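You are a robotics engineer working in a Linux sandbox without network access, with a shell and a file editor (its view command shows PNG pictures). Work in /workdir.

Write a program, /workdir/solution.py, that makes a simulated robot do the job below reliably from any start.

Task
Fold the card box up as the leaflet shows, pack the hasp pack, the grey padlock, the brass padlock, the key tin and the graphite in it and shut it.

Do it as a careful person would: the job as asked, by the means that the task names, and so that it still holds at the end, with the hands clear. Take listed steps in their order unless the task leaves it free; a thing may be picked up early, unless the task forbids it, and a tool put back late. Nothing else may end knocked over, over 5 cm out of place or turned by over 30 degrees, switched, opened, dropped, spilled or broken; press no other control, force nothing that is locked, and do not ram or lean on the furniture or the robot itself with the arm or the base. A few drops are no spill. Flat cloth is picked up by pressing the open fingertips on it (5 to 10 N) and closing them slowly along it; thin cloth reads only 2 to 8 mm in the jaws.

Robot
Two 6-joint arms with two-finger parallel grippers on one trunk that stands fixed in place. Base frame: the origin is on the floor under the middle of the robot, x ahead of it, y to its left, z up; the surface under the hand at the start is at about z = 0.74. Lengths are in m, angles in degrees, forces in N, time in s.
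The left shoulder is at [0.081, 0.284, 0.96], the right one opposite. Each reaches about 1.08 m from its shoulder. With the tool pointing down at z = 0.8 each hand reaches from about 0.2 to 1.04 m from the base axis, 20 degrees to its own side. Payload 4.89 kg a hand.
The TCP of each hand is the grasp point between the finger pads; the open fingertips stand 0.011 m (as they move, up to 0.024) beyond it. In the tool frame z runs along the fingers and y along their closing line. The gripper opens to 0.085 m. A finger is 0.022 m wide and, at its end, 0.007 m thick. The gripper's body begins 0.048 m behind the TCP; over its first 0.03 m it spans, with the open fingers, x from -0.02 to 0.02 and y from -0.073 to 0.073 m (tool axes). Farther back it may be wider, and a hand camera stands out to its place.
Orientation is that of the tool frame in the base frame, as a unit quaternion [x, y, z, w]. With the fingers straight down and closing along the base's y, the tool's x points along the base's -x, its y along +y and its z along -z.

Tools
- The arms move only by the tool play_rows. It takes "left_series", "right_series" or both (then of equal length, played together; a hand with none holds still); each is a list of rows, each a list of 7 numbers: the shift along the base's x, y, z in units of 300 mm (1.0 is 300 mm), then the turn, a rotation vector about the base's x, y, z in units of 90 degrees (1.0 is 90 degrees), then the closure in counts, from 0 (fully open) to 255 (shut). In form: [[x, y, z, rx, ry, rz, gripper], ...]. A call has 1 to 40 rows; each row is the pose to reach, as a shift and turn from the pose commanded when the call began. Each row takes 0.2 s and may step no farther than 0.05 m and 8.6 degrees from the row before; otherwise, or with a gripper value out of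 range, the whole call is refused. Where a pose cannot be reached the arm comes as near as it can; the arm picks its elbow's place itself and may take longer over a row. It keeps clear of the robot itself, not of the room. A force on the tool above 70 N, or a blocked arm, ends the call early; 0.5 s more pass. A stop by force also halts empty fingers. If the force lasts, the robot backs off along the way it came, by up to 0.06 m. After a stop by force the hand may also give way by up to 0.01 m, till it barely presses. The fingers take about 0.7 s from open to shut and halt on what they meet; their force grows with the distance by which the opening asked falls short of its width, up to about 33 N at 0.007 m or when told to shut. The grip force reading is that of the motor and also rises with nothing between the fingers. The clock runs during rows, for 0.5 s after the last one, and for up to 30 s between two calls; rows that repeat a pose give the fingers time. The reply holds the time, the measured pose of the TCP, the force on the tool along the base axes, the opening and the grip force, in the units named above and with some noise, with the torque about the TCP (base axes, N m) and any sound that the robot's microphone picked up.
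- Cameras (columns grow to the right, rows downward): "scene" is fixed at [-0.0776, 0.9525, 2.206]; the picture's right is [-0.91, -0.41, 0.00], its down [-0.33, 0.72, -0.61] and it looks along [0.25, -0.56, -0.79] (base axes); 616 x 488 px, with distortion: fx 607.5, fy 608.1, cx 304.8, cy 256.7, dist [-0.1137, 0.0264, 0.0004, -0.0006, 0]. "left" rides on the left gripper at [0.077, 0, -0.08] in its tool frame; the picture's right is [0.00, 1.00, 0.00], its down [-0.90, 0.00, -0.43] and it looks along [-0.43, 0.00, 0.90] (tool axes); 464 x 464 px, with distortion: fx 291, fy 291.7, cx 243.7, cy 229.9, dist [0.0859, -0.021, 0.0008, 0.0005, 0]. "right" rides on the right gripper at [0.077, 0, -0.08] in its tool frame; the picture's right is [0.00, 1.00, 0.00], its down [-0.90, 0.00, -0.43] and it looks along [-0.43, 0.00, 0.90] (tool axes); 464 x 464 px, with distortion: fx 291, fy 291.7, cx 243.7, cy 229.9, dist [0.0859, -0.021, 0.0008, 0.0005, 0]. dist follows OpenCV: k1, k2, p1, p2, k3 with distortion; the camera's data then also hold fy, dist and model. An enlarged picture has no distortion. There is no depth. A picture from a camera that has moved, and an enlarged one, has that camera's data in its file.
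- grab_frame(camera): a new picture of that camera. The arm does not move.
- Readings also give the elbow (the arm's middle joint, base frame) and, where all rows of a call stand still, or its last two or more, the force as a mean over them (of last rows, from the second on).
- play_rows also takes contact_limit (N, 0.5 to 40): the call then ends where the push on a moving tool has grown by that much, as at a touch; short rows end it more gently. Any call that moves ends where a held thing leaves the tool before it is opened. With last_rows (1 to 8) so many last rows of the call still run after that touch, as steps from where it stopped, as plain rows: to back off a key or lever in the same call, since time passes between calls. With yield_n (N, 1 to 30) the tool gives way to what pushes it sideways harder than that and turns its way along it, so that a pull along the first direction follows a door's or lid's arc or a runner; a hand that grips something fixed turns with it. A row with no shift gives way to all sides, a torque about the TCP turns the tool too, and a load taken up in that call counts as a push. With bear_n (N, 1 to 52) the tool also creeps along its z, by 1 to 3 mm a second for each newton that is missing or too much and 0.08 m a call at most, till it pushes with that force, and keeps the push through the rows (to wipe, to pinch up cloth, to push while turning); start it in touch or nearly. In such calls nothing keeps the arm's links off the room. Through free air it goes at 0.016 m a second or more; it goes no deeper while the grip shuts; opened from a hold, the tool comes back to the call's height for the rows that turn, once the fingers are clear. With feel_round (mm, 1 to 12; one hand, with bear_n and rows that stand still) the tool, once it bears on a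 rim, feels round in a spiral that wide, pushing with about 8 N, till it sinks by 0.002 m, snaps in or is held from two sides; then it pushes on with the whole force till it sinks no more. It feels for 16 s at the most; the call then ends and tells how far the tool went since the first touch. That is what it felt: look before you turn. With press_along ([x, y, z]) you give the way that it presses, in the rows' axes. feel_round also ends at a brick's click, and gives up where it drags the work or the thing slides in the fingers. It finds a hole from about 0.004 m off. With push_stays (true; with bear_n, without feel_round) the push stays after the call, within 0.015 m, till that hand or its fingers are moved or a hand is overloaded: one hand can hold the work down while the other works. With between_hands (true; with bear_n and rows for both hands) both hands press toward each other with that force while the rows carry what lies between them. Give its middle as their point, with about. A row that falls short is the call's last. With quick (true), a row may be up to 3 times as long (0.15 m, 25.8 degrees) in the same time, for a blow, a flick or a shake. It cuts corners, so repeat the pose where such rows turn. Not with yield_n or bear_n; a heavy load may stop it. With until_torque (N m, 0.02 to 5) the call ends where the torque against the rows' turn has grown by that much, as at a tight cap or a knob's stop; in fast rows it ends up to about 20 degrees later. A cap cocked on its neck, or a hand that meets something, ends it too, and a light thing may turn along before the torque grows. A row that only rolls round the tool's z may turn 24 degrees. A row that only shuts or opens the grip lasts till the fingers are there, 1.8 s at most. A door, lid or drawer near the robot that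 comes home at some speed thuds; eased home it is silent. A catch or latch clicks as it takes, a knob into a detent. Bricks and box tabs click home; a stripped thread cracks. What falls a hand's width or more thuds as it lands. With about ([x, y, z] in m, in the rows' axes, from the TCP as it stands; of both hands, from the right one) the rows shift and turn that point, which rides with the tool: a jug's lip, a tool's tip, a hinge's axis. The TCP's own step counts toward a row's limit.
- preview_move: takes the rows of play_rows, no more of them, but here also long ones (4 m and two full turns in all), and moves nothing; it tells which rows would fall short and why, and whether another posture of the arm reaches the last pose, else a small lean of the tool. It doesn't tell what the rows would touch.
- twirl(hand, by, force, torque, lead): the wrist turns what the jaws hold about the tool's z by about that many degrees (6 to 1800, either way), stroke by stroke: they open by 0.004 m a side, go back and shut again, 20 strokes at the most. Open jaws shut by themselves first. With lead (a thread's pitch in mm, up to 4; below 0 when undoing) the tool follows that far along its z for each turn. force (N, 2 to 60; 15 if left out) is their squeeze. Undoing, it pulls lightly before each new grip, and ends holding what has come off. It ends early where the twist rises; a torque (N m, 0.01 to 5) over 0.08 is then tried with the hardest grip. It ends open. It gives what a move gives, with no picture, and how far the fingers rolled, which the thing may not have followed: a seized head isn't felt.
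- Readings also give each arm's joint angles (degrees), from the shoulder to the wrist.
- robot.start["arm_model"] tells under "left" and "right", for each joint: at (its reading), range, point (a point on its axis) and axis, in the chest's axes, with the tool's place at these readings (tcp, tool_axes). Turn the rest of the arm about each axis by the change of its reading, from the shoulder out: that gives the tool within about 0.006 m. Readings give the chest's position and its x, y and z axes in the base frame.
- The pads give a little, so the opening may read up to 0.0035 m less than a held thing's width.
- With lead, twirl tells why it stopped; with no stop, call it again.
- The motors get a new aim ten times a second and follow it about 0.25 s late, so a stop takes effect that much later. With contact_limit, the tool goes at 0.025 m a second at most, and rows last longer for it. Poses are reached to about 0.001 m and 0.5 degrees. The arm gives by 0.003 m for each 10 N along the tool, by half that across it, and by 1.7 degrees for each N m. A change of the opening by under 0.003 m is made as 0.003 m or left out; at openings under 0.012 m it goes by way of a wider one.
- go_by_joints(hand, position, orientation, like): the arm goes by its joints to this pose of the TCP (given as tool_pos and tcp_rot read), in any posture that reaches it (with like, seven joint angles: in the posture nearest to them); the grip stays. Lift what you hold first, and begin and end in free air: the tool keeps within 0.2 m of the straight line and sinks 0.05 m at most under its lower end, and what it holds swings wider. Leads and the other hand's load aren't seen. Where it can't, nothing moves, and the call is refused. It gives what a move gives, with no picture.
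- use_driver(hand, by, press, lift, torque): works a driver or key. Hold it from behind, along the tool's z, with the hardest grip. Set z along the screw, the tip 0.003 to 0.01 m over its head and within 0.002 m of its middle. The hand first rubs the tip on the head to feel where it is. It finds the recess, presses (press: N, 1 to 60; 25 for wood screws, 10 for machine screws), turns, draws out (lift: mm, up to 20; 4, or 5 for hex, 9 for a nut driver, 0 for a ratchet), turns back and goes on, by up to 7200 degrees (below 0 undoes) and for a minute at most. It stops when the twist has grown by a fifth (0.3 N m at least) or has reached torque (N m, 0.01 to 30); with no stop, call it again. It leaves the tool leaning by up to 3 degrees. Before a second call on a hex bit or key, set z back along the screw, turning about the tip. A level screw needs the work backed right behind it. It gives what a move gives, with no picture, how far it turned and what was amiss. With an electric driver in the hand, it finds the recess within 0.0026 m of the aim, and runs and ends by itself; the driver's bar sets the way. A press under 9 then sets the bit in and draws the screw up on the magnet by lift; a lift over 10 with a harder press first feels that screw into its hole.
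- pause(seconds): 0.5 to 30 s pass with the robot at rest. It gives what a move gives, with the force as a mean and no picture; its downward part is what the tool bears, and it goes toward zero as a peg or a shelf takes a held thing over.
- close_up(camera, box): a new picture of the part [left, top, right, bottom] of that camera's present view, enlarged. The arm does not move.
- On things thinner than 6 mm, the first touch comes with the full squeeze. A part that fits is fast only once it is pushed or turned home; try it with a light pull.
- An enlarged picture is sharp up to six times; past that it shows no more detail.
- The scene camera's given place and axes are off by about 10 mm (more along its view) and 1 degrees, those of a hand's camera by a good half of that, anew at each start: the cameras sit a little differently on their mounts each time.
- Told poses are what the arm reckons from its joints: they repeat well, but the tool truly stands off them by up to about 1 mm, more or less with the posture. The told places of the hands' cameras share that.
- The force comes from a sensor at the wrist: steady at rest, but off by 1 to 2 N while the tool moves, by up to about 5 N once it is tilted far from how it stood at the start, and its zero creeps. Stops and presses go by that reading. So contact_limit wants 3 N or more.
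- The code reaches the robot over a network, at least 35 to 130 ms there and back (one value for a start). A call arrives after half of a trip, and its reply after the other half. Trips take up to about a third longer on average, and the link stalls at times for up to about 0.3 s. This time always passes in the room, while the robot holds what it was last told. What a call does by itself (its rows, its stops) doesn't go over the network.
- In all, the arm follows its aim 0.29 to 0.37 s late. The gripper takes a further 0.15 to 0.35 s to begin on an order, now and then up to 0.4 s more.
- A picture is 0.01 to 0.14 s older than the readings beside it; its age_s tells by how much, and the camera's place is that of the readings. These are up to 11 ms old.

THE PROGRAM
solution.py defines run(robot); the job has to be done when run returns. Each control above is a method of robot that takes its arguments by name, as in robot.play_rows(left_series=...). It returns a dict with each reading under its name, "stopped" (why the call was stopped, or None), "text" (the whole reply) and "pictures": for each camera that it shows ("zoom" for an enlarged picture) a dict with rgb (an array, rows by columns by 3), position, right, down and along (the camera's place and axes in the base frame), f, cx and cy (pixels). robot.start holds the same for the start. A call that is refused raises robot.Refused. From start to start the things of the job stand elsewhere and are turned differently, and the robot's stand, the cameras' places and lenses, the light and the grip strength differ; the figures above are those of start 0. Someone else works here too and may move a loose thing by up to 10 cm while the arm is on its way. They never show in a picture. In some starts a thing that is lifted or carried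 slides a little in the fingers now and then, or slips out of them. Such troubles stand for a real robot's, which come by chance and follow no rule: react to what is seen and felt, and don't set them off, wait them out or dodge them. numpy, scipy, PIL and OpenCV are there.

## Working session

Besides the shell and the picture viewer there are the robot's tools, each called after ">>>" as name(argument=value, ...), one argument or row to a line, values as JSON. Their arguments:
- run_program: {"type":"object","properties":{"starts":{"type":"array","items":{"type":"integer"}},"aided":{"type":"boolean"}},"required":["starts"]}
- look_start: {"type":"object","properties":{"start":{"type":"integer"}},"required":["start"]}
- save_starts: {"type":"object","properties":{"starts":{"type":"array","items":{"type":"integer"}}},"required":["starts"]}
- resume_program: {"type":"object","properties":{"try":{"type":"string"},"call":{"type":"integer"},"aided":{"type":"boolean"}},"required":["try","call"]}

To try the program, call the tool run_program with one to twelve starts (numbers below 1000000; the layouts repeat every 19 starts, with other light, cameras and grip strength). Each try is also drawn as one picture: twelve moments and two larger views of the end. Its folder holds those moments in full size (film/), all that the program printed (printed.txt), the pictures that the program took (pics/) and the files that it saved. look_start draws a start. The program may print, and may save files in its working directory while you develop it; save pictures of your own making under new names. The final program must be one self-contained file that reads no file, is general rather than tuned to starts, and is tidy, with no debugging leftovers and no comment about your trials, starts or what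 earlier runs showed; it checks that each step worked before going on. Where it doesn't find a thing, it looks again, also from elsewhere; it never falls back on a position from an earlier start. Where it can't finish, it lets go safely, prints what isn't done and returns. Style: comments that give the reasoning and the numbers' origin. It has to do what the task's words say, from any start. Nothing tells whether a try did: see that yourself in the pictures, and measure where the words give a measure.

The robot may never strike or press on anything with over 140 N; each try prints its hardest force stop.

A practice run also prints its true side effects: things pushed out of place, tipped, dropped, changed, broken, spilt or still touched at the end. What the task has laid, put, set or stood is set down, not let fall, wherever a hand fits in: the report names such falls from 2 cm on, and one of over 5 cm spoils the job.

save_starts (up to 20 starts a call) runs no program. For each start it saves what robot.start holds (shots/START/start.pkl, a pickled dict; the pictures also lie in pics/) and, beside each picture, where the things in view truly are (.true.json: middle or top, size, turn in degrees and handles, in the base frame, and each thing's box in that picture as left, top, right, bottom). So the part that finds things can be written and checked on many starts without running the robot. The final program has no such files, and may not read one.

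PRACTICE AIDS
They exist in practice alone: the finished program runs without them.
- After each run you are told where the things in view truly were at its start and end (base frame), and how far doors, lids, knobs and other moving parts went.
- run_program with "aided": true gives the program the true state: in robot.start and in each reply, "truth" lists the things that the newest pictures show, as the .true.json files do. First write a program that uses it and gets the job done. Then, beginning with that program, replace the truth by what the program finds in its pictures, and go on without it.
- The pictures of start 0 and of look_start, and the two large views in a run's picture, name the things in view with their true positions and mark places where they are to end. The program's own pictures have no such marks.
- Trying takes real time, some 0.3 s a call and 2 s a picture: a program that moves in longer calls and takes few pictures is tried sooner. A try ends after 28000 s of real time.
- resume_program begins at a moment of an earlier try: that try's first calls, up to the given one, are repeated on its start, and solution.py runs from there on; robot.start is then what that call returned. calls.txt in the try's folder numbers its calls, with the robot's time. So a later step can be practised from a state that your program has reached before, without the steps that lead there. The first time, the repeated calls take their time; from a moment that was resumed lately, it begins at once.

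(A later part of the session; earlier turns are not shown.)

```bash
cd /workdir && cat src/a_kin.py src/b_rig.py
```

```text
import contextlib
import itertools
import re

import numpy as np
import cv2
from scipy.optimize import least_squares
from scipy.spatial import ConvexHull
from scipy.spatial.transform import Rotation

HANDS = ("left", "right")
UP = np.array([0.0, 0.0, 1.0])
TABLE = 740.0


class Trouble(Exception):
    """A step did not work out and cannot be mended."""


def unit(v):
    v = np.asarray(v, float)
    return v / np.linalg.norm(v)


def ray(angle):
    return np.array([np.cos(angle), np.sin(angle)])


def turn(rotvec):
    return cv2.Rodrigues(np.asarray(rotvec, float))[0]


def rotvec(matrix):
    return Rotation.from_matrix(matrix).as_rotvec()


def axes(fingers, camera):
    """Tool axes (columns) with z along `fingers` and the hand camera on the side `camera`."""
    z = unit(fingers)
    x = unit(camera - z * np.dot(camera, z))
    return np.column_stack([x, np.cross(z, x), z])


def tip_reach(gap):
    """How far the fingertips stand beyond the TCP: they swing on a 57.5 mm link,
    from the stated 11 mm when open to 24 mm when shut."""
    return np.sqrt(57.5 ** 2 - (gap / 2 - 5.5) ** 2) - 33.0


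def chain(a, b, radius, count):
    return np.column_stack([np.linspace(a, b, count), np.full(count, radius)])


def gripper_balls(gap):
    """Balls (x, y, z, radius; tool frame) that cover the gripper, its camera and its cable box."""
    tip, share = tip_reach(gap), gap / 85
    parts = [chain((0, 0, -190), (0, 0, -85), 42, 5), chain((45, 0, -115), (80, 0, -101), 25, 3),
             chain((-40, 0, -103), (-40, 0, -103), 27, 1)]
    for side in (-1, 1):
        knuckle = (0, side * (gap / 2 + 21), tip - 51)
        parts += [chain((0, side * (gap / 2 + 3), tip - 10), (0, side * (gap / 2 + 3), tip - 40), 11, 3),
                  chain(knuckle, (0, side * (53 + 8 * share), -64 - 24 * share), 14, 4),
                  chain((0, side * (gap / 2 + 6), tip - 52), (0, side * 13, -78), 19, 3)]
    return np.vstack(parts)


class Arm:
    """Kinematics of one arm, from the model that the robot tells at the start."""
    USED = [0, 1, 3, 4, 5, 6]

    def __init__(self, model, chest):
        self.zero = np.radians(model["at"])[self.USED]
        self.range = np.radians(model["range"])[self.USED]
        self.points = np.array(model["point"])[self.USED] * 1000 + chest
        self.base = self.points[0, :2]
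        self.axes = np.array([unit(a) for a in np.array(model["axis"])[self.USED]])
        self.tcp = np.array(model["tcp"]) * 1000 + chest
        self.tool = Rotation.from_matrix(np.array(model["tool_axes"]).T).as_matrix()

    def forward(self, q):
        R, t, points, dirs = np.eye(3), np.zeros(3), [], []
        for point, axis, change in zip(self.points, self.axes, q - self.zero):
            points.append(R @ point + t)
            dirs.append(R @ axis)
            R = R @ turn(axis * change)
            t = points[-1] - R @ point
        return R @ self.tcp + t, R @ self.tool, np.array(points), np.array(dirs)

    def solve(self, p, R, q):
        """Joint angles next to q that give the pose, or None."""
        for _ in range(40):
            at, tool, points, dirs = self.forward(q)
            error = np.r_[(p - at) / 300, cv2.Rodrigues(R @ tool.T)[0].ravel()]
            if np.abs(error).max() < 1e-3:
                return q
            J = np.hstack([np.cross(dirs, at - points) / 300, dirs]).T
            step = np.linalg.solve(J.T @ J + 1e-4 * np.eye(6), J.T @ error)
            q = q + step * min(1, 0.4 / np.abs(step).max())
        return None

    def within(self, q):
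        """Whether all joints are off their stops, and the elbow well short of straight."""
        margin = np.radians([3, 3, 10, 3, 3, 3])
        return bool(np.all(q > self.range[:, 0] + margin) and np.all(q < self.range[:, 1] - margin.min()))

    def balls(self, q, gap):
        """Balls (x, y, z, radius; base frame) that cover the arm and its gripper."""
        at, tool, (_, shoulder, elbow, wrist1, wrist2, _), dirs = self.forward(q)
        inward = unit(wrist2 - wrist1)
        upper = elbow + inward * np.dot(shoulder - elbow, inward)
        wrist3 = at - tool[:, 2] * 242
        hand = gripper_balls(gap)
        hand[:, :3] = hand[:, :3] @ tool.T + at
        return np.vstack([chain(shoulder, upper, 60, 8), chain(upper, elbow, 62, 3), chain(elbow, wrist1, 42, 12),
                          chain(wrist1 - inward * 20, wrist2, 42, 5),
                          chain(wrist2 + unit(wrist2 - wrist3) * 25, wrist3, 42, 5),
                          chain(wrist3 - tool[:, 2] * 28, wrist3 + tool[:, 2] * 30, 42, 3), hand])


def ball_gap(a, b):
    return (np.linalg.norm(a[:, None, :3] - b[None, :, :3], axis=2) - a[:, None, 3] - b[None, :, 3]).min()


class Pose:
    """TCP position (mm, base frame), tool axes and jaw opening (mm)."""

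    def __init__(self, p, R, gap):
        self.p, self.R, self.gap = np.asarray(p, float), R, gap

    @property
    def tip(self):
        return self.p + self.R[:, 2] * tip_reach(self.gap)

    def moved(self, shift=(0, 0, 0), gap=None):
        return Pose(self.p + shift, self.R, self.gap if gap is None else gap)


class Rig:
    """Both arms, driven by absolute poses instead of rows."""
    ROW_TURN = np.radians(8.3)      # just under the 8.6 degrees that a row may turn

    def __init__(self, robot):
        self.robot, self.reply = robot, robot.start
        chest = np.array(robot.start["chest position"]) * 1000
        self.arms = {h: Arm(robot.start["arm_model"][h], chest) for h in HANDS}
        self.aim = {h: self.measured(h) for h in HANDS}
        self.obstacles, self.clicks = [], 0

    def measured(self, hand):
        return Pose(np.array(self.reply[hand + "_tool_pos"]) * 1000,
                    Rotation.from_quat(self.reply[hand + "_tcp_rot"]).as_matrix(), min(self.opening(hand), 85))

    def opening(self, hand):
        return self.reply[hand + "_finger_gap"] * 1000

    def force(self, hand):
        return np.array(self.reply.get(hand + "_mean force", self.reply[hand + "_contact_force"]), float)

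    def joints(self, hand):
        return np.radians(self.reply[hand + "_joint angles"])[Arm.USED]

    def settle(self, hand):
        """Take the measured pose as the aim, after the robot has chosen the aim itself."""
        self.aim[hand] = self.measured(hand).moved(gap=self.aim[hand].gap)

    def line(self, hand, a, b, q, step):
        """Rows from pose a to pose b and their joint angles. The wrist rolls whichever way round
        its last joint allows."""
        arm = self.arms[hand]
        across = np.cross(a.R[:, 2], b.R[:, 2])
        swing = across / max(np.linalg.norm(across), 1e-9) * np.arccos(np.clip(a.R[:, 2] @ b.R[:, 2], -1, 1))
        short = rotvec((turn(swing) @ a.R).T @ b.R)[2]
        for roll in (short, short - np.copysign(2 * np.pi, short)):
            count = max(np.linalg.norm(b.p - a.p) / step, np.hypot(np.linalg.norm(swing), roll) / self.ROW_TURN)
            count = max(1, int(np.ceil(count - 1e-6)))
            poses, angles, now = [], [], q
            for t in np.arange(1, count + 1) / count:
                pose = Pose(a.p + (b.p - a.p) * t, turn(swing * t) @ a.R @ turn(UP * roll * t),
                            a.gap + (b.gap - a.gap) * t)
                now = arm.solve(pose.p, pose.R, now)
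                if now is None or not arm.within(now):
                    break
                poses.append(pose)
                angles.append(now)
            else:
                return poses, angles
        raise Trouble(f"the {hand} arm cannot reach {np.round(b.p)}")

    def plan(self, ways, step, state):
        """Rows (pose and joint angles) for the hands in `ways`, from `state`; all equally many."""
        rows = {}
        for hand, way in ways.items():
            rows[hand] = [state[hand]]
            for goal in way:
                pose, q = rows[hand][-1]
                rows[hand] += zip(*self.line(hand, pose, goal, q, step))
        count = max(map(len, rows.values()))
        return {h: (r + r[-1:] * (count - len(r)))[1:] for h, r in rows.items()}

    def state(self):
        return {h: (self.aim[h], self.joints(h)) for h in HANDS}

    def clearance(self, stages, step=45):
        """Row by row, the room (mm) between the arms, or an arm and an obstacle, if these moves were made in turn."""
        state, rooms = self.state(), []
        for ways in stages:
            for row in zip(*[[(h, r) for r in rows] for h, rows in self.plan(ways, step, state).items()]):
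                state.update(row)
                balls = {h: self.arms[h].balls(q, pose.gap) for h, (pose, q) in state.items()}
                rooms.append(min([ball_gap(*balls.values())] + [room(balls[h]) for room in self.obstacles for h in ways]))
        return rooms

    def can(self, stages):
        with contextlib.suppress(Trouble):
            return min(self.clearance(stages)) > 5
        return False

    def move(self, ways, step=45, rest=0, carrying=False, **options):
        """Run each hand along its list of poses, `step` mm a row, then stand for `rest` rows.
        Gives the robot's reason if it stopped early."""
        room = min(self.clearance([ways], step))
        if room < 6: log("   !! room", round(room))  # dev
        if room < 0:
            raise Trouble("there is no room for the arms")
        rows = {h: [pose for pose, _ in r + r[-1:] * rest] for h, r in self.plan(ways, step, self.state()).items()}
        count = max(map(len, rows.values()))
        first = 0
        while first < count:
            last = min(first + 40, count)
            # A call ends before it has turned a hand by half a turn, where a rotation vector flips.
            while any(np.linalg.norm(rotvec(pose.R @ self.aim[h].R.T)) > 2.9
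                      for h in rows for pose in rows[h][first:last]):
                last -= 1
            series = {h + "_series": [self.row(h, pose) for pose in rows[h][first:last]] for h in rows}
            self.reply = self.robot.play_rows(**series, **options)
            self.clicks += str(self.reply.get("heard")).count("click")
            self.aim.update({h: rows[h][last - 1] for h in rows})
            stop = self.reply["stopped"]
            if stop:
                for h in rows:
                    self.settle(h)
                if carrying or "left the tool" not in stop:
                    return stop
                # Card that springs out of the fingers is no loss: go on with the row that was cut short.
                last = first + int(re.search(r"row (\d+)", stop).group(1)) - 1
                for h in rows:
                    rows[h].insert(last, rows[h][max(last - 1, 0)])
                count += 1
            first = last
        return None

    def go(self, ways, **options):
        """A move that has no reason to stop early."""
        stop = self.move(ways, **options)
        if stop:
            raise Trouble(stop)

    def wait(self, seconds):
        self.reply = self.robot.pause(seconds=seconds)

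    def row(self, hand, pose):
        aim = self.aim[hand]
        return [*map(float, (pose.p - aim.p) / 300), *map(float, rotvec(pose.R @ aim.R.T) / (np.pi / 2)),
                int(round(np.clip(255 * (1 - pose.gap / 85), 0, 255)))]
```

```bash
cd /workdir && cat src/f_work.py
```

```text
class Worker:
    """Seeing and getting about: what every step of the job needs."""

    def __init__(self, robot):
        self.robot, self.rig = robot, Rig(robot)
        self.cameras = {hand: Camera() for hand in HANDS}
        self.box = self.room = self.front = self.back = None
        self.home = None    # the place that the box has been given to be worked on
        self.bent = {}      # the creases' angles as they are believed to be

    def top(self):
        return max(panel[..., 2].max() for panel in folded(self.bent).values())

    @staticmethod
    def over(pose, height):
        return pose.moved(UP * max(0, TABLE + height - pose.tip[2]))

    def travel(self, goals, height=None):
        """Up, across and down to the goals: together where there is room, else in turn or round each other."""
        height = max(self.top() + 35, 70) if height is None else height
        best, most = None, 0
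        for level, aside, order in itertools.product((height, max(height, 300)), (0, 70, 150), (None, HANDS, HANDS[::-1])):
            out = {h: np.array([0, aside if h == "left" else -aside, 0]) for h in goals}
            up = {h: self.over(self.rig.aim[h], level) for h in goals}
            down = {h: [self.over(goal, level), goal] for h, goal in goals.items()}
            stages = [{h: [up[h]] + down[h] for h in goals}]
            if aside:
                stages = [{h: [up[h], up[h].moved(out[h])] for h in goals},
                          {h: [down[h][0].moved(out[h])] for h in goals}, down]
            if order:
                if len(goals) == 1:
                    continue
                stages = [{h: ways[h]} for ways in stages for h in order]
            try:
                rooms = self.rig.clearance(stages)
            except Trouble:
                continue
            if min(rooms) > most:
                best, most = stages, min(rooms) + 2
            # No way can have more room than there is at its ends.
            if min(rooms) > max(min(20, rooms[0] - 3, rooms[-1] - 3), 0):
                break
        if best is None:
            raise Trouble("no free way was found for the arms")
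        for ways in best:
            self.rig.go(ways, rest=1)
        for hand in goals:
            self.rig.settle(hand)

    def stand_clear(self):
        """Lets go of any card, draws the fingers back the way they point and lifts both hands."""
        for hand in HANDS:
            aim = self.rig.aim[hand]
            if aim.tip[2] < TABLE + 250:
                loose = aim.moved(gap=min(self.rig.opening(hand) + 12, 85))
                drawn = loose.moved(-aim.R[:, 2] * 60)
                for way in ([loose, loose], [drawn, self.over(drawn, 260)]):
                    with contextlib.suppress(Trouble):
                        self.rig.move({hand: way}, step=20, rest=1)
                self.rig.settle(hand)

    @staticmethod
    def eye(spot, height, side=(-1, 0, 0), tilt=20):
        """The open hand's pose that has its camera `height` over `spot`, on that side of the fingers. The
        camera squints at them by 25 degrees, so with a tilt of 20 it looks nearly straight down."""
        R = axes(np.sin(np.radians(tilt)) * np.array(side) - np.cos(np.radians(tilt)) * UP, np.array(side))
        return Pose(np.array([*spot[:2], TABLE + height]) - R @ (77, 0, -80), R, 85)

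    def snap(self, hand):
        return View(self.robot.grab_frame(camera=hand)["pictures"][hand], self.cameras[hand], self.rig.opening(hand))

    def views_from(self, goals, height=None):
        self.travel(goals, height)
        return [self.snap(hand) for hand in goals]

    def overview(self, shift):
        """From 470 mm up the two cameras take in all of the table that the arms can work on."""
        return self.views_from({"right": self.eye((520 + shift, -260 - shift), 470),
                                "left": self.eye((520 + shift, 170 + shift), 470)}, 300)

    def survey(self):
        """Finds the blank, learns the cameras' errors from it and maps the table."""
        views = [View(self.robot.start["pictures"][hand], self.cameras[hand]) for hand in HANDS]
        for shift in (0, -90, 90):
            views = self.overview(shift) + views
            rough = search_box(views[:2], Frame(500, -150, 0), {}, 180)
            self.box = Frame(*rough.origin[:2], rough.heading)
            self.front, self.back = HANDS[::-1] if self.box.mirrored else HANDS
            # A mount's error turns with the hand and the blank does not, so rolled views tell them apart;
            # a low view tells the mount's shift from its tilt.
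            close = []
            for away, height, side, tilt in ((230, 410, 1, 0), (110, 410, -1, 20), (170, 200, -1, 20)):
                with contextlib.suppress(Trouble):
                    close += self.views_from({
                        hand: self.eye(self.box.point((0, -77 + e * away, 0)), height, self.box.vector((0, e * side, 0)), tilt)
                        for hand, e in ((self.front, 1), (self.back, -1))}, 290)
            close += self.views_from(self.look_poses(), 285)
            self.box, _, agree, share = fit_box(views[:2] + close, self.box, {}, calibrate=True)
            log("   survey", agree, round(share, 2), len(close), *[c.mount for c in self.cameras.values()])  # dev
            if share < 0.7 or agree < 400:
                for camera in self.cameras.values():
                    camera.mount[:] = 0
                continue
            for camera in self.cameras.values():
                camera.gains *= np.mean([view.cast(self.box) for view in close if view.camera is camera], 0)
            views = [View(view.picture, view.camera) for view in views + close]
            with contextlib.suppress(Trouble):
                self.room = Room(views)
                self.rig.obstacles.append(lambda balls: (self.room.from_leaflet(balls[:, :3]) - balls[:, 3]).min())
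                self.compare()  # dev
                return
        raise Trouble("the blank, the leaflet or the board was not found")

    def look_poses(self, shift=0, over=(30, -250)):
        """One camera over the box's floor and one over its lid. At that height an arm reaches 730 mm;
        a camera that stays short looks ahead instead, so that the fingers do not hide the far side."""
        poses = {}
        for hand, y in zip((self.front, self.back), over):
            spot = self.box.point((20 + shift, y, 0))[:2]
            out = spot - self.rig.arms[hand].base
            short = out * max(0, 1 - 730 / np.linalg.norm(out))
            poses[hand] = self.eye(spot - short, 400 - shift, tilt=17 - np.degrees((short[0] - shift) / 400))
        return poses

    def aside(self, hand):
        """A pose out of the other hand's way, from which the camera still sees the box."""
        return self.eye(self.box.origin + (0, 300 if hand == "left" else -300, 0), 400)

    def make_out(self, views, loose=()):
        """Finds the box in the views, and the angles of the creases `loose`. Tells whether it did."""
        # A back wall that has once been folded lifts the lid a little. The outline cannot tell an ear's angle.
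        restless = ["back wall"] * ("back wall" in self.bent)
        fitted = list(dict.fromkeys(name for name in (*loose, *restless) if not name.endswith("ear")))
        fits = []
        for search in (False, True):
            box = search_box(views, self.box, self.bent, 45) if search else self.box
            box, bent, agree, share = fit_box(views, box, self.bent, restless)
            if loose:
                for name in loose * min(len(loose), 2):
                    bent[name] = scan_crease(views, box, bent, name)
                box, bent, agree, share = fit_box(views, box, bent, fitted)
            fits.append((agree, share, box, bent))
            if share > 0.85:
                break
        agree, share, box, bent = max(fits, key=lambda fit: fit[0])
        log("   look", [(a, round(s, 2)) for a, s, *_ in fits], {name: round(bent[name]) for name in (*loose, *restless)})  # dev
        if agree < 50 or share < 0.6:
            return False
        self.box, self.bent = box, bent
        self.compare()  # dev
        return True

    def look(self, *loose):
        """Looks at the box from above, if need be from other places too."""
        for shift in (0, -60, 50):
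            with contextlib.suppress(Trouble):
                if self.make_out(self.views_from(self.look_poses(shift)), loose):
                    return
        if not self.make_out(self.overview(0), loose):
            raise Trouble("the box was not found")

    def in_place(self):
        """Whether the box is still where it was seen, judged from where the hands are."""
        return unmoved([self.snap(hand) for hand in HANDS], self.box, self.bent)

    def arrive(self, goals):
        """Brings the hands to poses at the box. It may be moved while they are on their way, so they stop
        just over it for a glance, and look afresh if that leaves a doubt."""
        planned, still = self.box, False
        for doubts in range(5):
            self.bring_back()
            poses = {hand: self.box.adopt(pose, planned) for hand, pose in goals.items()}
            self.travel({hand: self.over(poses[hand], max(self.top() + 22, 45)) if hand in poses else self.aside(hand)
                         for hand in HANDS})
            if still or self.in_place():
                return self.rig.go({hand: [pose] for hand, pose in poses.items()}, step=15)
            before = self.box
            self.look()
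            still = doubts and self.box.near(before, 3)
        raise Trouble("the box does not stay in its place")

    def hand_for(self, side):
        """The hand that works a flap on this side, and which way along the box's y its arm is. The left arm
        cannot reach all of the far side, and the near side lies too close to the right arm's base."""
        hand = "right" if side == "far" else "left"
        return hand, 1 if hand == self.front else -1

    def slide(self, goal):
        """Slides the box to the frame `goal`, by a pinch on a side that stands. That is then its home."""
        def pinch(side, box, z, gap):
            return box.pose((SIDES[side] * 102.5, 0, z), (0, self.hand_for(side)[1]), gap=gap)

        def act(attempt):
            standing = [side for side in SIDES if self.bent.get(f"{side} side", 0) > 70]
            roomy = [side for side in standing if self.room.from_leaflet(pinch(side, self.box, 5, 0).tip) > 40] or standing
            side = roomy[attempt % len(roomy)]
            hand = self.hand_for(side)[0]
            self.arrive({hand: pinch(side, self.box, 25, 34)})
            self.rig.go({hand: [pinch(side, self.box, 25, 0)]}, rest=1)
            self.rig.go({hand: [pinch(side, box, 25.5, 0) for box in self.box.way_to(goal)]}, step=15, rest=1)
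            self.box = goal
            self.rig.go({hand: [pinch(side, goal, 25, 34)]}, rest=2)

        def done():
            self.look()
            return self.box.near(goal, 15)

        self.home = None
        if not self.box.near(goal, 5):
            self.repeat(act, done)
        self.home = goal

    def bring_back(self, slack=25):
        """Undoes a move of the box that would leave the hands short of room or reach."""
        if self.home and not self.box.near(self.home, slack):
            self.slide(self.home)

    def touch_step(self, hand, pose):
        """The mm a row at which to meet the table. Near its base an arm takes a touch badly above 4 mm a second."""
        return 0.8 if np.linalg.norm(pose.p[:2] - self.rig.arms[hand].base) < 345 else 2

    def press(self, hand, pose, newtons):
        """Goes to the pose, creeps down until the hand bears with this force, and keeps it up."""
        self.rig.go({hand: [pose]}, rest=2, bear_n=newtons, press_along=[0, 0, -1], push_stays=True)
        self.rig.settle(hand)

    def hold(self, hand, against=(0, 0), newtons=45):
        """Presses the card to the table and keeps pressing. With a friction of 0.4, 45 N stand up to a
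        push of 15 N; the hand also leans 7 N into the push that is to come from `against`."""
        aim = self.rig.aim[hand]
        down = aim.moved(-UP * (aim.tip[2] - TABLE + 2))
        self.rig.go({hand: [down]}, step=self.touch_step(hand, down))
        self.press(hand, down, newtons)
        # Sideways the arm gives 1 mm for every 3 N.
        excess = self.rig.force(hand) * (1, 1, 0) + 7 * self.box.vector([*against, 0])
        self.press(hand, self.rig.aim[hand].moved(excess / 3), newtons)
        log("   hold", self.box.axes @ self.rig.force(hand), self.box.local(self.rig.measured(hand).tip))  # dev
        if self.rig.force(hand)[2] < newtons / 2:
            raise Trouble("the card is not held down")

    def release(self, hand):
        self.rig.go({hand: [self.rig.aim[hand].moved(UP * 25)]}, step=13, rest=1)
        self.rig.settle(hand)

    def repeat(self, act, done, tries=4):
        """Does `act` until `done` says that it has worked."""
        for attempt in range(tries):
            try:
                self.bring_back(7 if attempt else 25)
                act(attempt)
            except Trouble as trouble:
                print("Starting the step again:", trouble)
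                self.stand_clear()
            if done():
                return
        raise Trouble(f"it did not work in {tries} attempts")
```

```bash
cd /workdir && cat src/g_fold.py
```

```text
def sweep(a, b, step):
    """Angles from a to b degrees, in radians."""
    return np.radians(np.linspace(a, b, int(abs(b - a) / step) + 2))


class Folder(Worker):
    """The folds of the leaflet. A crease keeps about 0.6 of the angle that it is bent to, if it is held
    there for some seconds, so each flap is bent far past its place while the other hand holds the card down.

    Flaps are worked with the back of a shut finger, because open fingers curl in under a push. That back is
    5.7 mm off the tool's axis at the tip and steps out to 12.7 mm at 6.5 mm above it."""
    PAD, STEP = 5.7, (12.7, 6.5)

    def flap_poses(self, hinge, out, camera):
        """Gives poses of the shut hand by how far out from the hinge, and how high, its tip is."""
        def at(outward, height):
            return self.box.pose([*(np.array(hinge) + np.array(out) * outward), height], camera)
        return at

    def pry(self, hand, at, length, start, newtons=16, easing=(15, 50)):
        """Lifts a flap that lies at `start` degrees. The finger stands on the table and pushes the edge with
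        15 N, so that friction carries it up along its arc. Gives how far out of place the edge was felt."""
        rig, start = self.rig, start if start > 7 else 0
        out, zero = unit(at(1, 0).p - at(0, 0).p), rig.force(hand)
        span, rise = length * ray(np.radians(start))
        rig.go({hand: [at(length + 9, 3)]}, step=4)
        rig.go({hand: [at(length + 9, -1.5)]}, step=1, rest=1)
        table = -1.5 + max(0.3 * (rig.force(hand) - zero)[2], 0.5)      # the arm gives 0.3 mm a newton
        log("   table", round(table, 1), self.box.axes @ (rig.force(hand) - zero))  # dev
        reach = span - newtons / 2
        for _ in range(3):
            rig.go({hand: [at(self.PAD + reach, table - 0.5)]}, step=4)
            push = (rig.force(hand) - zero) @ out
            slid = (rig.measured(hand).p - at(self.PAD, 0).p) @ out + 1.5 - span
            log("   push", round(push, 1), round(reach, 1), "slid", round(slid, 1), self.box.axes @ rig.force(hand))  # dev
            if push > newtons - 2:
                break
            reach -= min(4, (newtons - push) / 1.7)      # finger and arm together give 1 mm for 1.7 N
        if push < 8 and not start:
            raise Trouble("the flap's edge was not felt")
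        way = []
        for a in sweep(start + 3, 82, 6):
            # From 15 degrees on the flap needs ever less of the push, and the tip moves down its face.
            short = np.interp(np.degrees(a), easing, [span + slid - reach, 3])
            sink = np.interp(np.degrees(a), [10, 50], [0, 5])
            way.append(at(self.PAD + slid + (length - short) * np.cos(a) + 1.5 * np.sin(a),
                          table + (length - 1) * np.sin(a) - sink - rise))
        rig.go({hand: way}, step=8)
        self.show("pried", hand)  # dev
        rig.go({hand: [at(length * 0.6, length - 4), at(length + 8, length - 6), at(length + 16, 8)]}, step=12)
        return 0 if start else slid

    def crease(self, hand, at, length, slid, peak, seconds):
        """Pushes a flap that stands at 25 degrees or more over to `peak`, holds it and lets it come back."""
        def pushing(a):
            if a < np.pi / 2:
                return at(*(length * ray(a) + (slid + 13.5, -15)))
            # Past the upright the finger's lowest corner bears on the flap, 11 mm from its edge.
            normal = ray(a - np.pi / 2)
            corner = min([(-self.PAD, 0), (-self.STEP[0], self.STEP[1])], key=lambda c: normal @ c)
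            return at(*((slid, CARD / 2) + (length - 11) * ray(a) + CARD / 2 * normal - corner))

        self.rig.go({hand: [pushing(a) for a in sweep(30, peak, 10)]}, step=12, rest=1)
        self.rig.wait(seconds)
        self.show("peak", hand)  # dev
        self.rig.go({hand: [pushing(a) for a in sweep(peak, 75, 15)] + [at(length * 0.5 + 18, length + 12)]}, step=12)

    def fold(self, name, hand, along, camera, holding, peak, least):
        """Folds a flap, with the finger `along` its crease, until it stays at `least` degrees."""
        _, hinge, out, outline = PANELS[name]
        length = np.max(np.subtract(outline, hinge) @ out)
        at = self.flap_poses(hinge + along * np.abs(out)[::-1], out, camera)
        holder = HANDS[hand == "left"]

        def act(attempt):
            angle = self.bent.get(name, 0)
            self.arrive({hand: at(length + 9, 10), holder: self.box.pose(*holding)})
            self.hold(holder, out)
            slid = self.pry(hand, at, length, angle) if angle < 25 else 0
            self.bent[name] = 0.58 * peak
            self.crease(hand, at, length, slid, peak + (angle >= 25) * 5 * attempt, 10)
            self.release(holder)

        def done():
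            self.look(name)
            return self.bent[name] >= least

        self.repeat(act, done)

    def side(self, side):
        s, (hand, d) = SIDES[side], self.hand_for(side)
        # The floor stops the ears, and with them the side, at about 150 degrees.
        self.fold(f"{side} side", hand, 35 * d, (0, d), ((-38 * s, -50 * d, 10), (0, -d), (0, -18 * d), 50), 156, 76)
        self.bent.update({f"{side} {end} ear": -12 for end in ("front", "back")})

    def sides(self):
        """The side with more room goes first. It is then a handle to bring the blank to a better place."""
        room = {"far": self.room.from_leaflet(self.box.point((180, 35 * self.hand_for("far")[1], 5))),
                "near": self.room.on_table(self.box.point((-160, 35 * self.hand_for("near")[1], 0))) - 15}
        log("   side room", room)  # dev
        first, second = sorted(SIDES, key=room.get, reverse=True)
        try:
            self.side(first)
        except Trouble:
            first, second = second, first
            self.side(first)
        self.slide(self.best_place([f"{second} side", "inner wall", "tuck", "far wing", "near wing"]))
        self.side(second)

    def best_place(self, flaps):
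        """The place that suits these flaps best, of those with a way that is clear of the leaflet and the board."""
        room, now = self.room, self.box
        left, right = (self.rig.arms[hand].base for hand in HANDS)
        rim = rim_points(folded(self.bent))[0][0, ::3]
        # Where fingertips will stand beside the flaps; their backs need up to 20 mm more.
        spots = {"inner wall": (0, 202), "tuck": (0, -357)}
        for side, s in SIDES.items():
            d = self.hand_for(side)[1]
            spots.update({f"{side} side": (160 * s, 35 * d), f"{side} wing": (148 * s, -235 + 30 * d)})
        tips = {name: np.array([*spots[name], 0.0]) for name in flaps}
        backs = [tip + 20 * np.array([*PANELS[name][2], 0]) for name, tip in tips.items()]
        if "tuck" in flaps:
            backs += [np.array([x, y, 0]) for x in (-160, 160) for y in (-126, 126)]      # beside the ears

        def cost(box):
            edge = box.point(np.vstack([rim, *backs]))
            lack = [12 - room.from_leaflet(edge).min(), 25 - room.from_leaflet(box.point(rim)).min(),
                    25 - room.from_board(edge).min(), 15 - room.on_table(box.point(list(tips.values()))).min()]
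            # A hard touch nearer than 345 mm to its base can set an arm shaking.
            lack += [345 - np.linalg.norm(box.point(tips[name])[:2] - right) for name in ("inner wall", "tuck") if name in tips]
            # With its elbow fully bent the right arm just reaches the near ear at its end of the box.
            if "tuck" in flaps:
                lack.append(275 - np.linalg.norm(box.point((-134, 126 if box.mirrored else -126, 0))[:2] - right))
            # By the arms' model the left one reaches 860 mm well, and beyond a line its wrist meets the right shoulder.
            if flaps == ["far wing", "near wing"]:
                wing = box.point(tips["near wing"])[:2]
                lack += [np.linalg.norm(wing - left) - 860, 262 - (wing - right) @ (0.86, 0.5)]
            # Squarely before the robot, and a little to the right, both arms reach every part.
            off = np.abs(box.point((0, -77, 0))[:2] - (500, -235)) @ (0.3, 0.15)
            return 10 * np.maximum(lack, 0).sum() + off + 90 * abs(box.axes[1, 0])

        def free(box):
            edge = box.point(rim)
            return min(room.from_leaflet(edge).min(), room.from_board(edge).min())

        if cost(now) < 25:
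            return now
        square = np.degrees(np.angle(np.exp(1j * (np.pi / (-2 if now.mirrored else 2) - now.heading))))
        places = [now.moved(x - now.origin[0], y - now.origin[1], square + degrees)
                  for x in range(400, 561, 10) for y in range(-360, -39, 20) for degrees in range(-20, 21, 4)]
        for place in sorted(places + [now], key=lambda place: cost(place) + 15 * (place is not now)):
            if min(map(free, now.way_to(place))) >= min(free(now) - 1, 8):
                log("   goal", place.origin, round(np.degrees(place.heading)), "move", place.origin - now.origin, "cost", round(cost(now)), round(cost(place)))  # dev
                return place

    def ears(self, end):
        """The inner finger's back sweeps each ear in, while the outer finger passes outside the side wall.
        The jaws then narrow, so that the pad keeps the wall up while the ear is bent on to 155 degrees."""
        e = 1 if end == "front" else -1
        hand, holder = (self.front, self.back)[::e]
        names = {f"{side} {end} ear": s for side, s in SIDES.items()}

        def jaws(s, inner, outer, y, z=16, lean=0):
            return self.box.pose((s * (inner + outer) / 2, e * y, z), (0, e), (s * lean, 0), outer - inner)

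        def act(attempt):
            todo = {name: s for name, s in names.items() if self.bent[name] < 65}
            self.arrive({hand: jaws(next(iter(todo.values())), 128, 140, 126),
                         holder: self.box.pose((0, -60 if e > 0 else 35, 10), (0, -e), (0, -20 * e), 60)})
            self.hold(holder)
            for name, s in todo.items():
                if self.rig.aim[hand].tip[2] > TABLE + 50:
                    self.travel({hand: jaws(s, 128, 140, 126)}, 75)
                # Leaning outward, the finger meets the ear low down. A push high up would tip the side
                # in instead, and the ear would jam on the card under it.
                self.rig.go({hand: [jaws(s, *a) for a in ((100, 118, 132, 10, 6), (75, 118, 122, 10, 6))]}, step=12, rest=2)
                self.show("ear mid", hand)  # dev
                self.rig.go({hand: [jaws(s, *a) for a in ((66, 118, 104, 13, 3), (64, 116, 72))]}, step=12)
                self.rig.go({hand: [jaws(s, 77, 104, 66)]}, rest=3)
                self.rig.go({hand: [jaws(s, 77, 104, 48)]}, step=8, rest=1)
                self.show("ear peak", hand)  # dev
                self.rig.go({hand: [jaws(s, *a) for a in ((77, 104, 70), (66, 116, 76), (66, 116, 104), (66, 116, 112, 75))]}, step=14)
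                self.bent[name] = 83
            self.release(holder)

        def done():
            self.look(*names)
            return all(self.bent[name] >= 65 for name in names)

        self.repeat(act, done)

    def front_wall(self):
        """Raises the front wall by its free end and rolls that over the ears until its tabs click in."""
        hand, rig = self.front, self.rig
        at = self.flap_poses((0, 141.3), (0, 1), (-1, 0))
        creases = ("front wall", "wall top", "inner wall")

        def jaws(inner, outer):
            """The pose with the two fingertips at these (y, z)."""
            (y, z), across = np.add(inner, outer) / 2, np.subtract(outer, inner)
            lean = -np.degrees(np.arctan2(across[1], across[0]))
            return self.box.pose((-45, y, z), (-1, 0), (0, lean), np.linalg.norm(across))

        def touch(wall, top, total):
            """Where a fingertip bears on the inner wall, for these angles of the wall, its top and all three."""
            wall, top, total = np.radians([wall, wall + top, total])
            hinge = np.array([89, CARD / 2]) + 48.9 * ray(wall) + 6.8 * ray(top)
            if total < np.radians(95):
                return hinge + 48 * ray(total) + (13.5, -15)
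            normal = ray(total - np.pi / 2)
            corner = min([(0, 0), (-self.PAD, 0), (-self.STEP[0], self.STEP[1])], key=lambda c: normal @ c)
            return hinge + 35 * ray(total) + CARD / 2 * normal - corner

        def push_over():
            # Each crease takes a share of the bend by its leverage; the shut fingers follow that shape.
            way = [touch(*a) for a in ((0, 10, 40), (3, 15, 60), (10, 20, 78), (20, 22, 94), (35, 23, 115),
                                       (55, 24, 140), (70, 22, 162))]
            rig.go({hand: [jaws(p, p) for p in [(207, 16)] + way]}, step=10)
            # The inner finger keeps the end down while the outer one opens out behind the wall.
            tip = way[-1] - (4, 0)
            rig.go({hand: [jaws(tip, outer) for outer in ((130, 62), (122, 40), (102.9, 38))]}, step=5, rest=2)

        def roll_in():
            way = [jaws(touch(90, top, total), (91, z)) for top, total, z in
                   ((22, 182, 36), (22, 197, 32), (22, 215, 28), (25, 232, 24), (32, 247, 20), (45, 260, 17))]
            rig.go({hand: way + [jaws((79.5, 16), (90.5, 16))]}, step=3, rest=3)
            self.bent.update(zip(creases, (90, 92, 88)))
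            self.show("rolled", hand)  # dev

        def lock():
            # The pinch leaves the tabs 4 mm above their slots. The other hand presses the wall's top,
            # and they snap in as the pinch eases.
            def top(z):
                return self.box.pose((60, 84, z), (0, -1), (14, -22))

            self.travel({self.back: top(66)}, 75)
            rig.go({self.back: [top(46)]}, step=3, rest=1)
            for newtons in (40, 46, 52):
                rig.go({hand: [rig.aim[hand].moved(gap=0)]}, rest=2)
                self.press(self.back, rig.aim[self.back], newtons)
                rig.go({hand: [rig.aim[hand].moved(gap=11)]}, rest=2)
                self.show(f"press {newtons} clicks {rig.clicks} {self.box.local(rig.measured(self.back).tip)}", hand)  # dev
                if rig.clicks:
                    break
            rig.go({hand: [rig.aim[hand].moved(gap=30)]}, rest=3)
            rig.go({hand: [jaws((70, 90), (100, 90))]}, step=10)
            self.release(self.back)

        def act(attempt):
            wall, inner = (self.bent.get(name, 0) for name in creases[::2])
            if wall >= 80:
                # It is wedged in place, but its tabs are not home.
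                self.arrive({hand: jaws((64, 16), (98, 16))})
                rig.go({hand: [jaws((79.5, 16), (90.5, 16))]}, step=3, rest=2)
            else:
                # A wall that has been rolled before leans half open, and is taken between the fingers.
                outer = np.array([100 + 49 * np.cos(np.radians(wall)), 32])
                self.arrive({hand: jaws(outer + (-68, 46), outer) if wall else at(61, 10),
                             self.back: self.box.pose((0, -60, 10), (0, -1), (0, -12), 60)})
                self.hold(self.back, (0, 1))
                if wall:
                    rig.go({hand: [jaws((56, 72), (102.9, 38))]}, step=5, rest=1)
                else:
                    # Whichever crease yields first takes all of the bend. A hard push makes it the outermost.
                    if inner < 25:
                        self.pry(hand, at, 52, inner, 23, (45, 82))
                    push_over()
                roll_in()
                self.release(self.back)
            lock()

        def done():
            self.bent.update(zip(creases, (90, 92, 88)))
            self.look("front wall")
            wall = self.bent["front wall"]
            if wall < 30:
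                self.bent.update(zip(creases, (0, 0, 0)))
                self.look("inner wall")
            elif wall < 80:
                self.bent.update(zip(creases, (wall, 45, 60)))
            return rig.clicks and wall >= 80

        rig.clicks = 0
        self.repeat(act, done, 5)
        self.bent["front wall"] = 90
        self.bent.update({f"{side} {name}": 89 for side in SIDES for name in ("side", "front ear")})

    def tuck(self):
        """The tuck is the handle to raise the back wall by. It is left at about 67 degrees: from there a
        finger can steer it into the box, where it then bears on the front wall and keeps the lid shut."""
        self.fold("tuck", self.back, 0, (-1, 0), ((0, -175, 10), (0, 1), (0, 20), 60), 112, 55)

    def back_wall(self, end):
        """Swings the back wall upright by the tuck and brings it back to `end` degrees."""
        hand, rig = self.back, self.rig

        def held(wall, lag=0.25, gap=0, depth=18):
            """The pinch on the tuck. The hand turns by the share `lag` less than the wall does."""
            tuck = self.bent["tuck"] - wall * lag
            a = np.radians(tuck)
            tip = lid_point(wall, 0, 168.6 + depth * np.cos(a), depth * np.sin(a)) - (20, 0, 0)
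            return self.box.pose(tip, (-1, 0), (0, wall + tuck - 90), gap)

        def swing(a, b, lag):
            return {hand: [held(wall, lag) for wall in np.degrees(sweep(a, b, 10))]}

        def act(attempt):
            start = self.bent.get("back wall", 0)
            self.arrive({hand: held(start, 0, 36, 50), self.front: self.box.pose((0, -10, 16), (0, -1), (0, 35), 60)})
            self.hold(self.front, newtons=15)
            # The lid's crease takes some of the bend, so the wall is upright at 98 degrees. An arm that
            # has to reach across the box gets less far, and only with its hand steeper.
            peak, lag = next((option for option in ((98, 0.25), (95, 0.35), (88, 0.45), (80, 0.45))
                              if rig.can([swing(start, *option)])), (70, 0.45))
            rig.go({hand: [held(start, 0, 36)]}, step=15)
            rig.go({hand: [held(start, 0)]}, rest=1)
            rig.go(swing(start, peak, lag), step=20, rest=1, carrying=True)
            self.show(f"raised {peak}", hand)  # dev
            raised.append(attempt)
            if end:
                rig.wait(6 + 10 * attempt)
            rig.go(swing(peak, end + 20, lag), step=20)
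            rig.go({hand: [held(end, 0)]}, step=20, rest=0 if end else 15)
            rig.go({hand: [held(end, 0, 40)]}, rest=2)
            rig.go({hand: [held(end, 0, 40, 80)]})
            self.bent["back wall"] = end
            self.release(self.front)

        def done():
            self.look("back wall")
            return raised and (self.bent["back wall"] > 22 if end else self.bent["back wall"] < 20)

        raised = []
        self.repeat(act, done)

    def wings(self):
        """The wings have to stand square or a little more, or they meet the sides when the lid comes down."""
        self.slide(self.best_place(["far wing", "near wing"]))
        for side, s in SIDES.items():
            hand, d = self.hand_for(side)
            self.fold(f"{side} wing", hand, -235 + 30 * d, (0, d),
                      ((-25 * s, -232 - 53 * d, 10), (0, -d), (0, -20 * d), 50), 164, 86)
```

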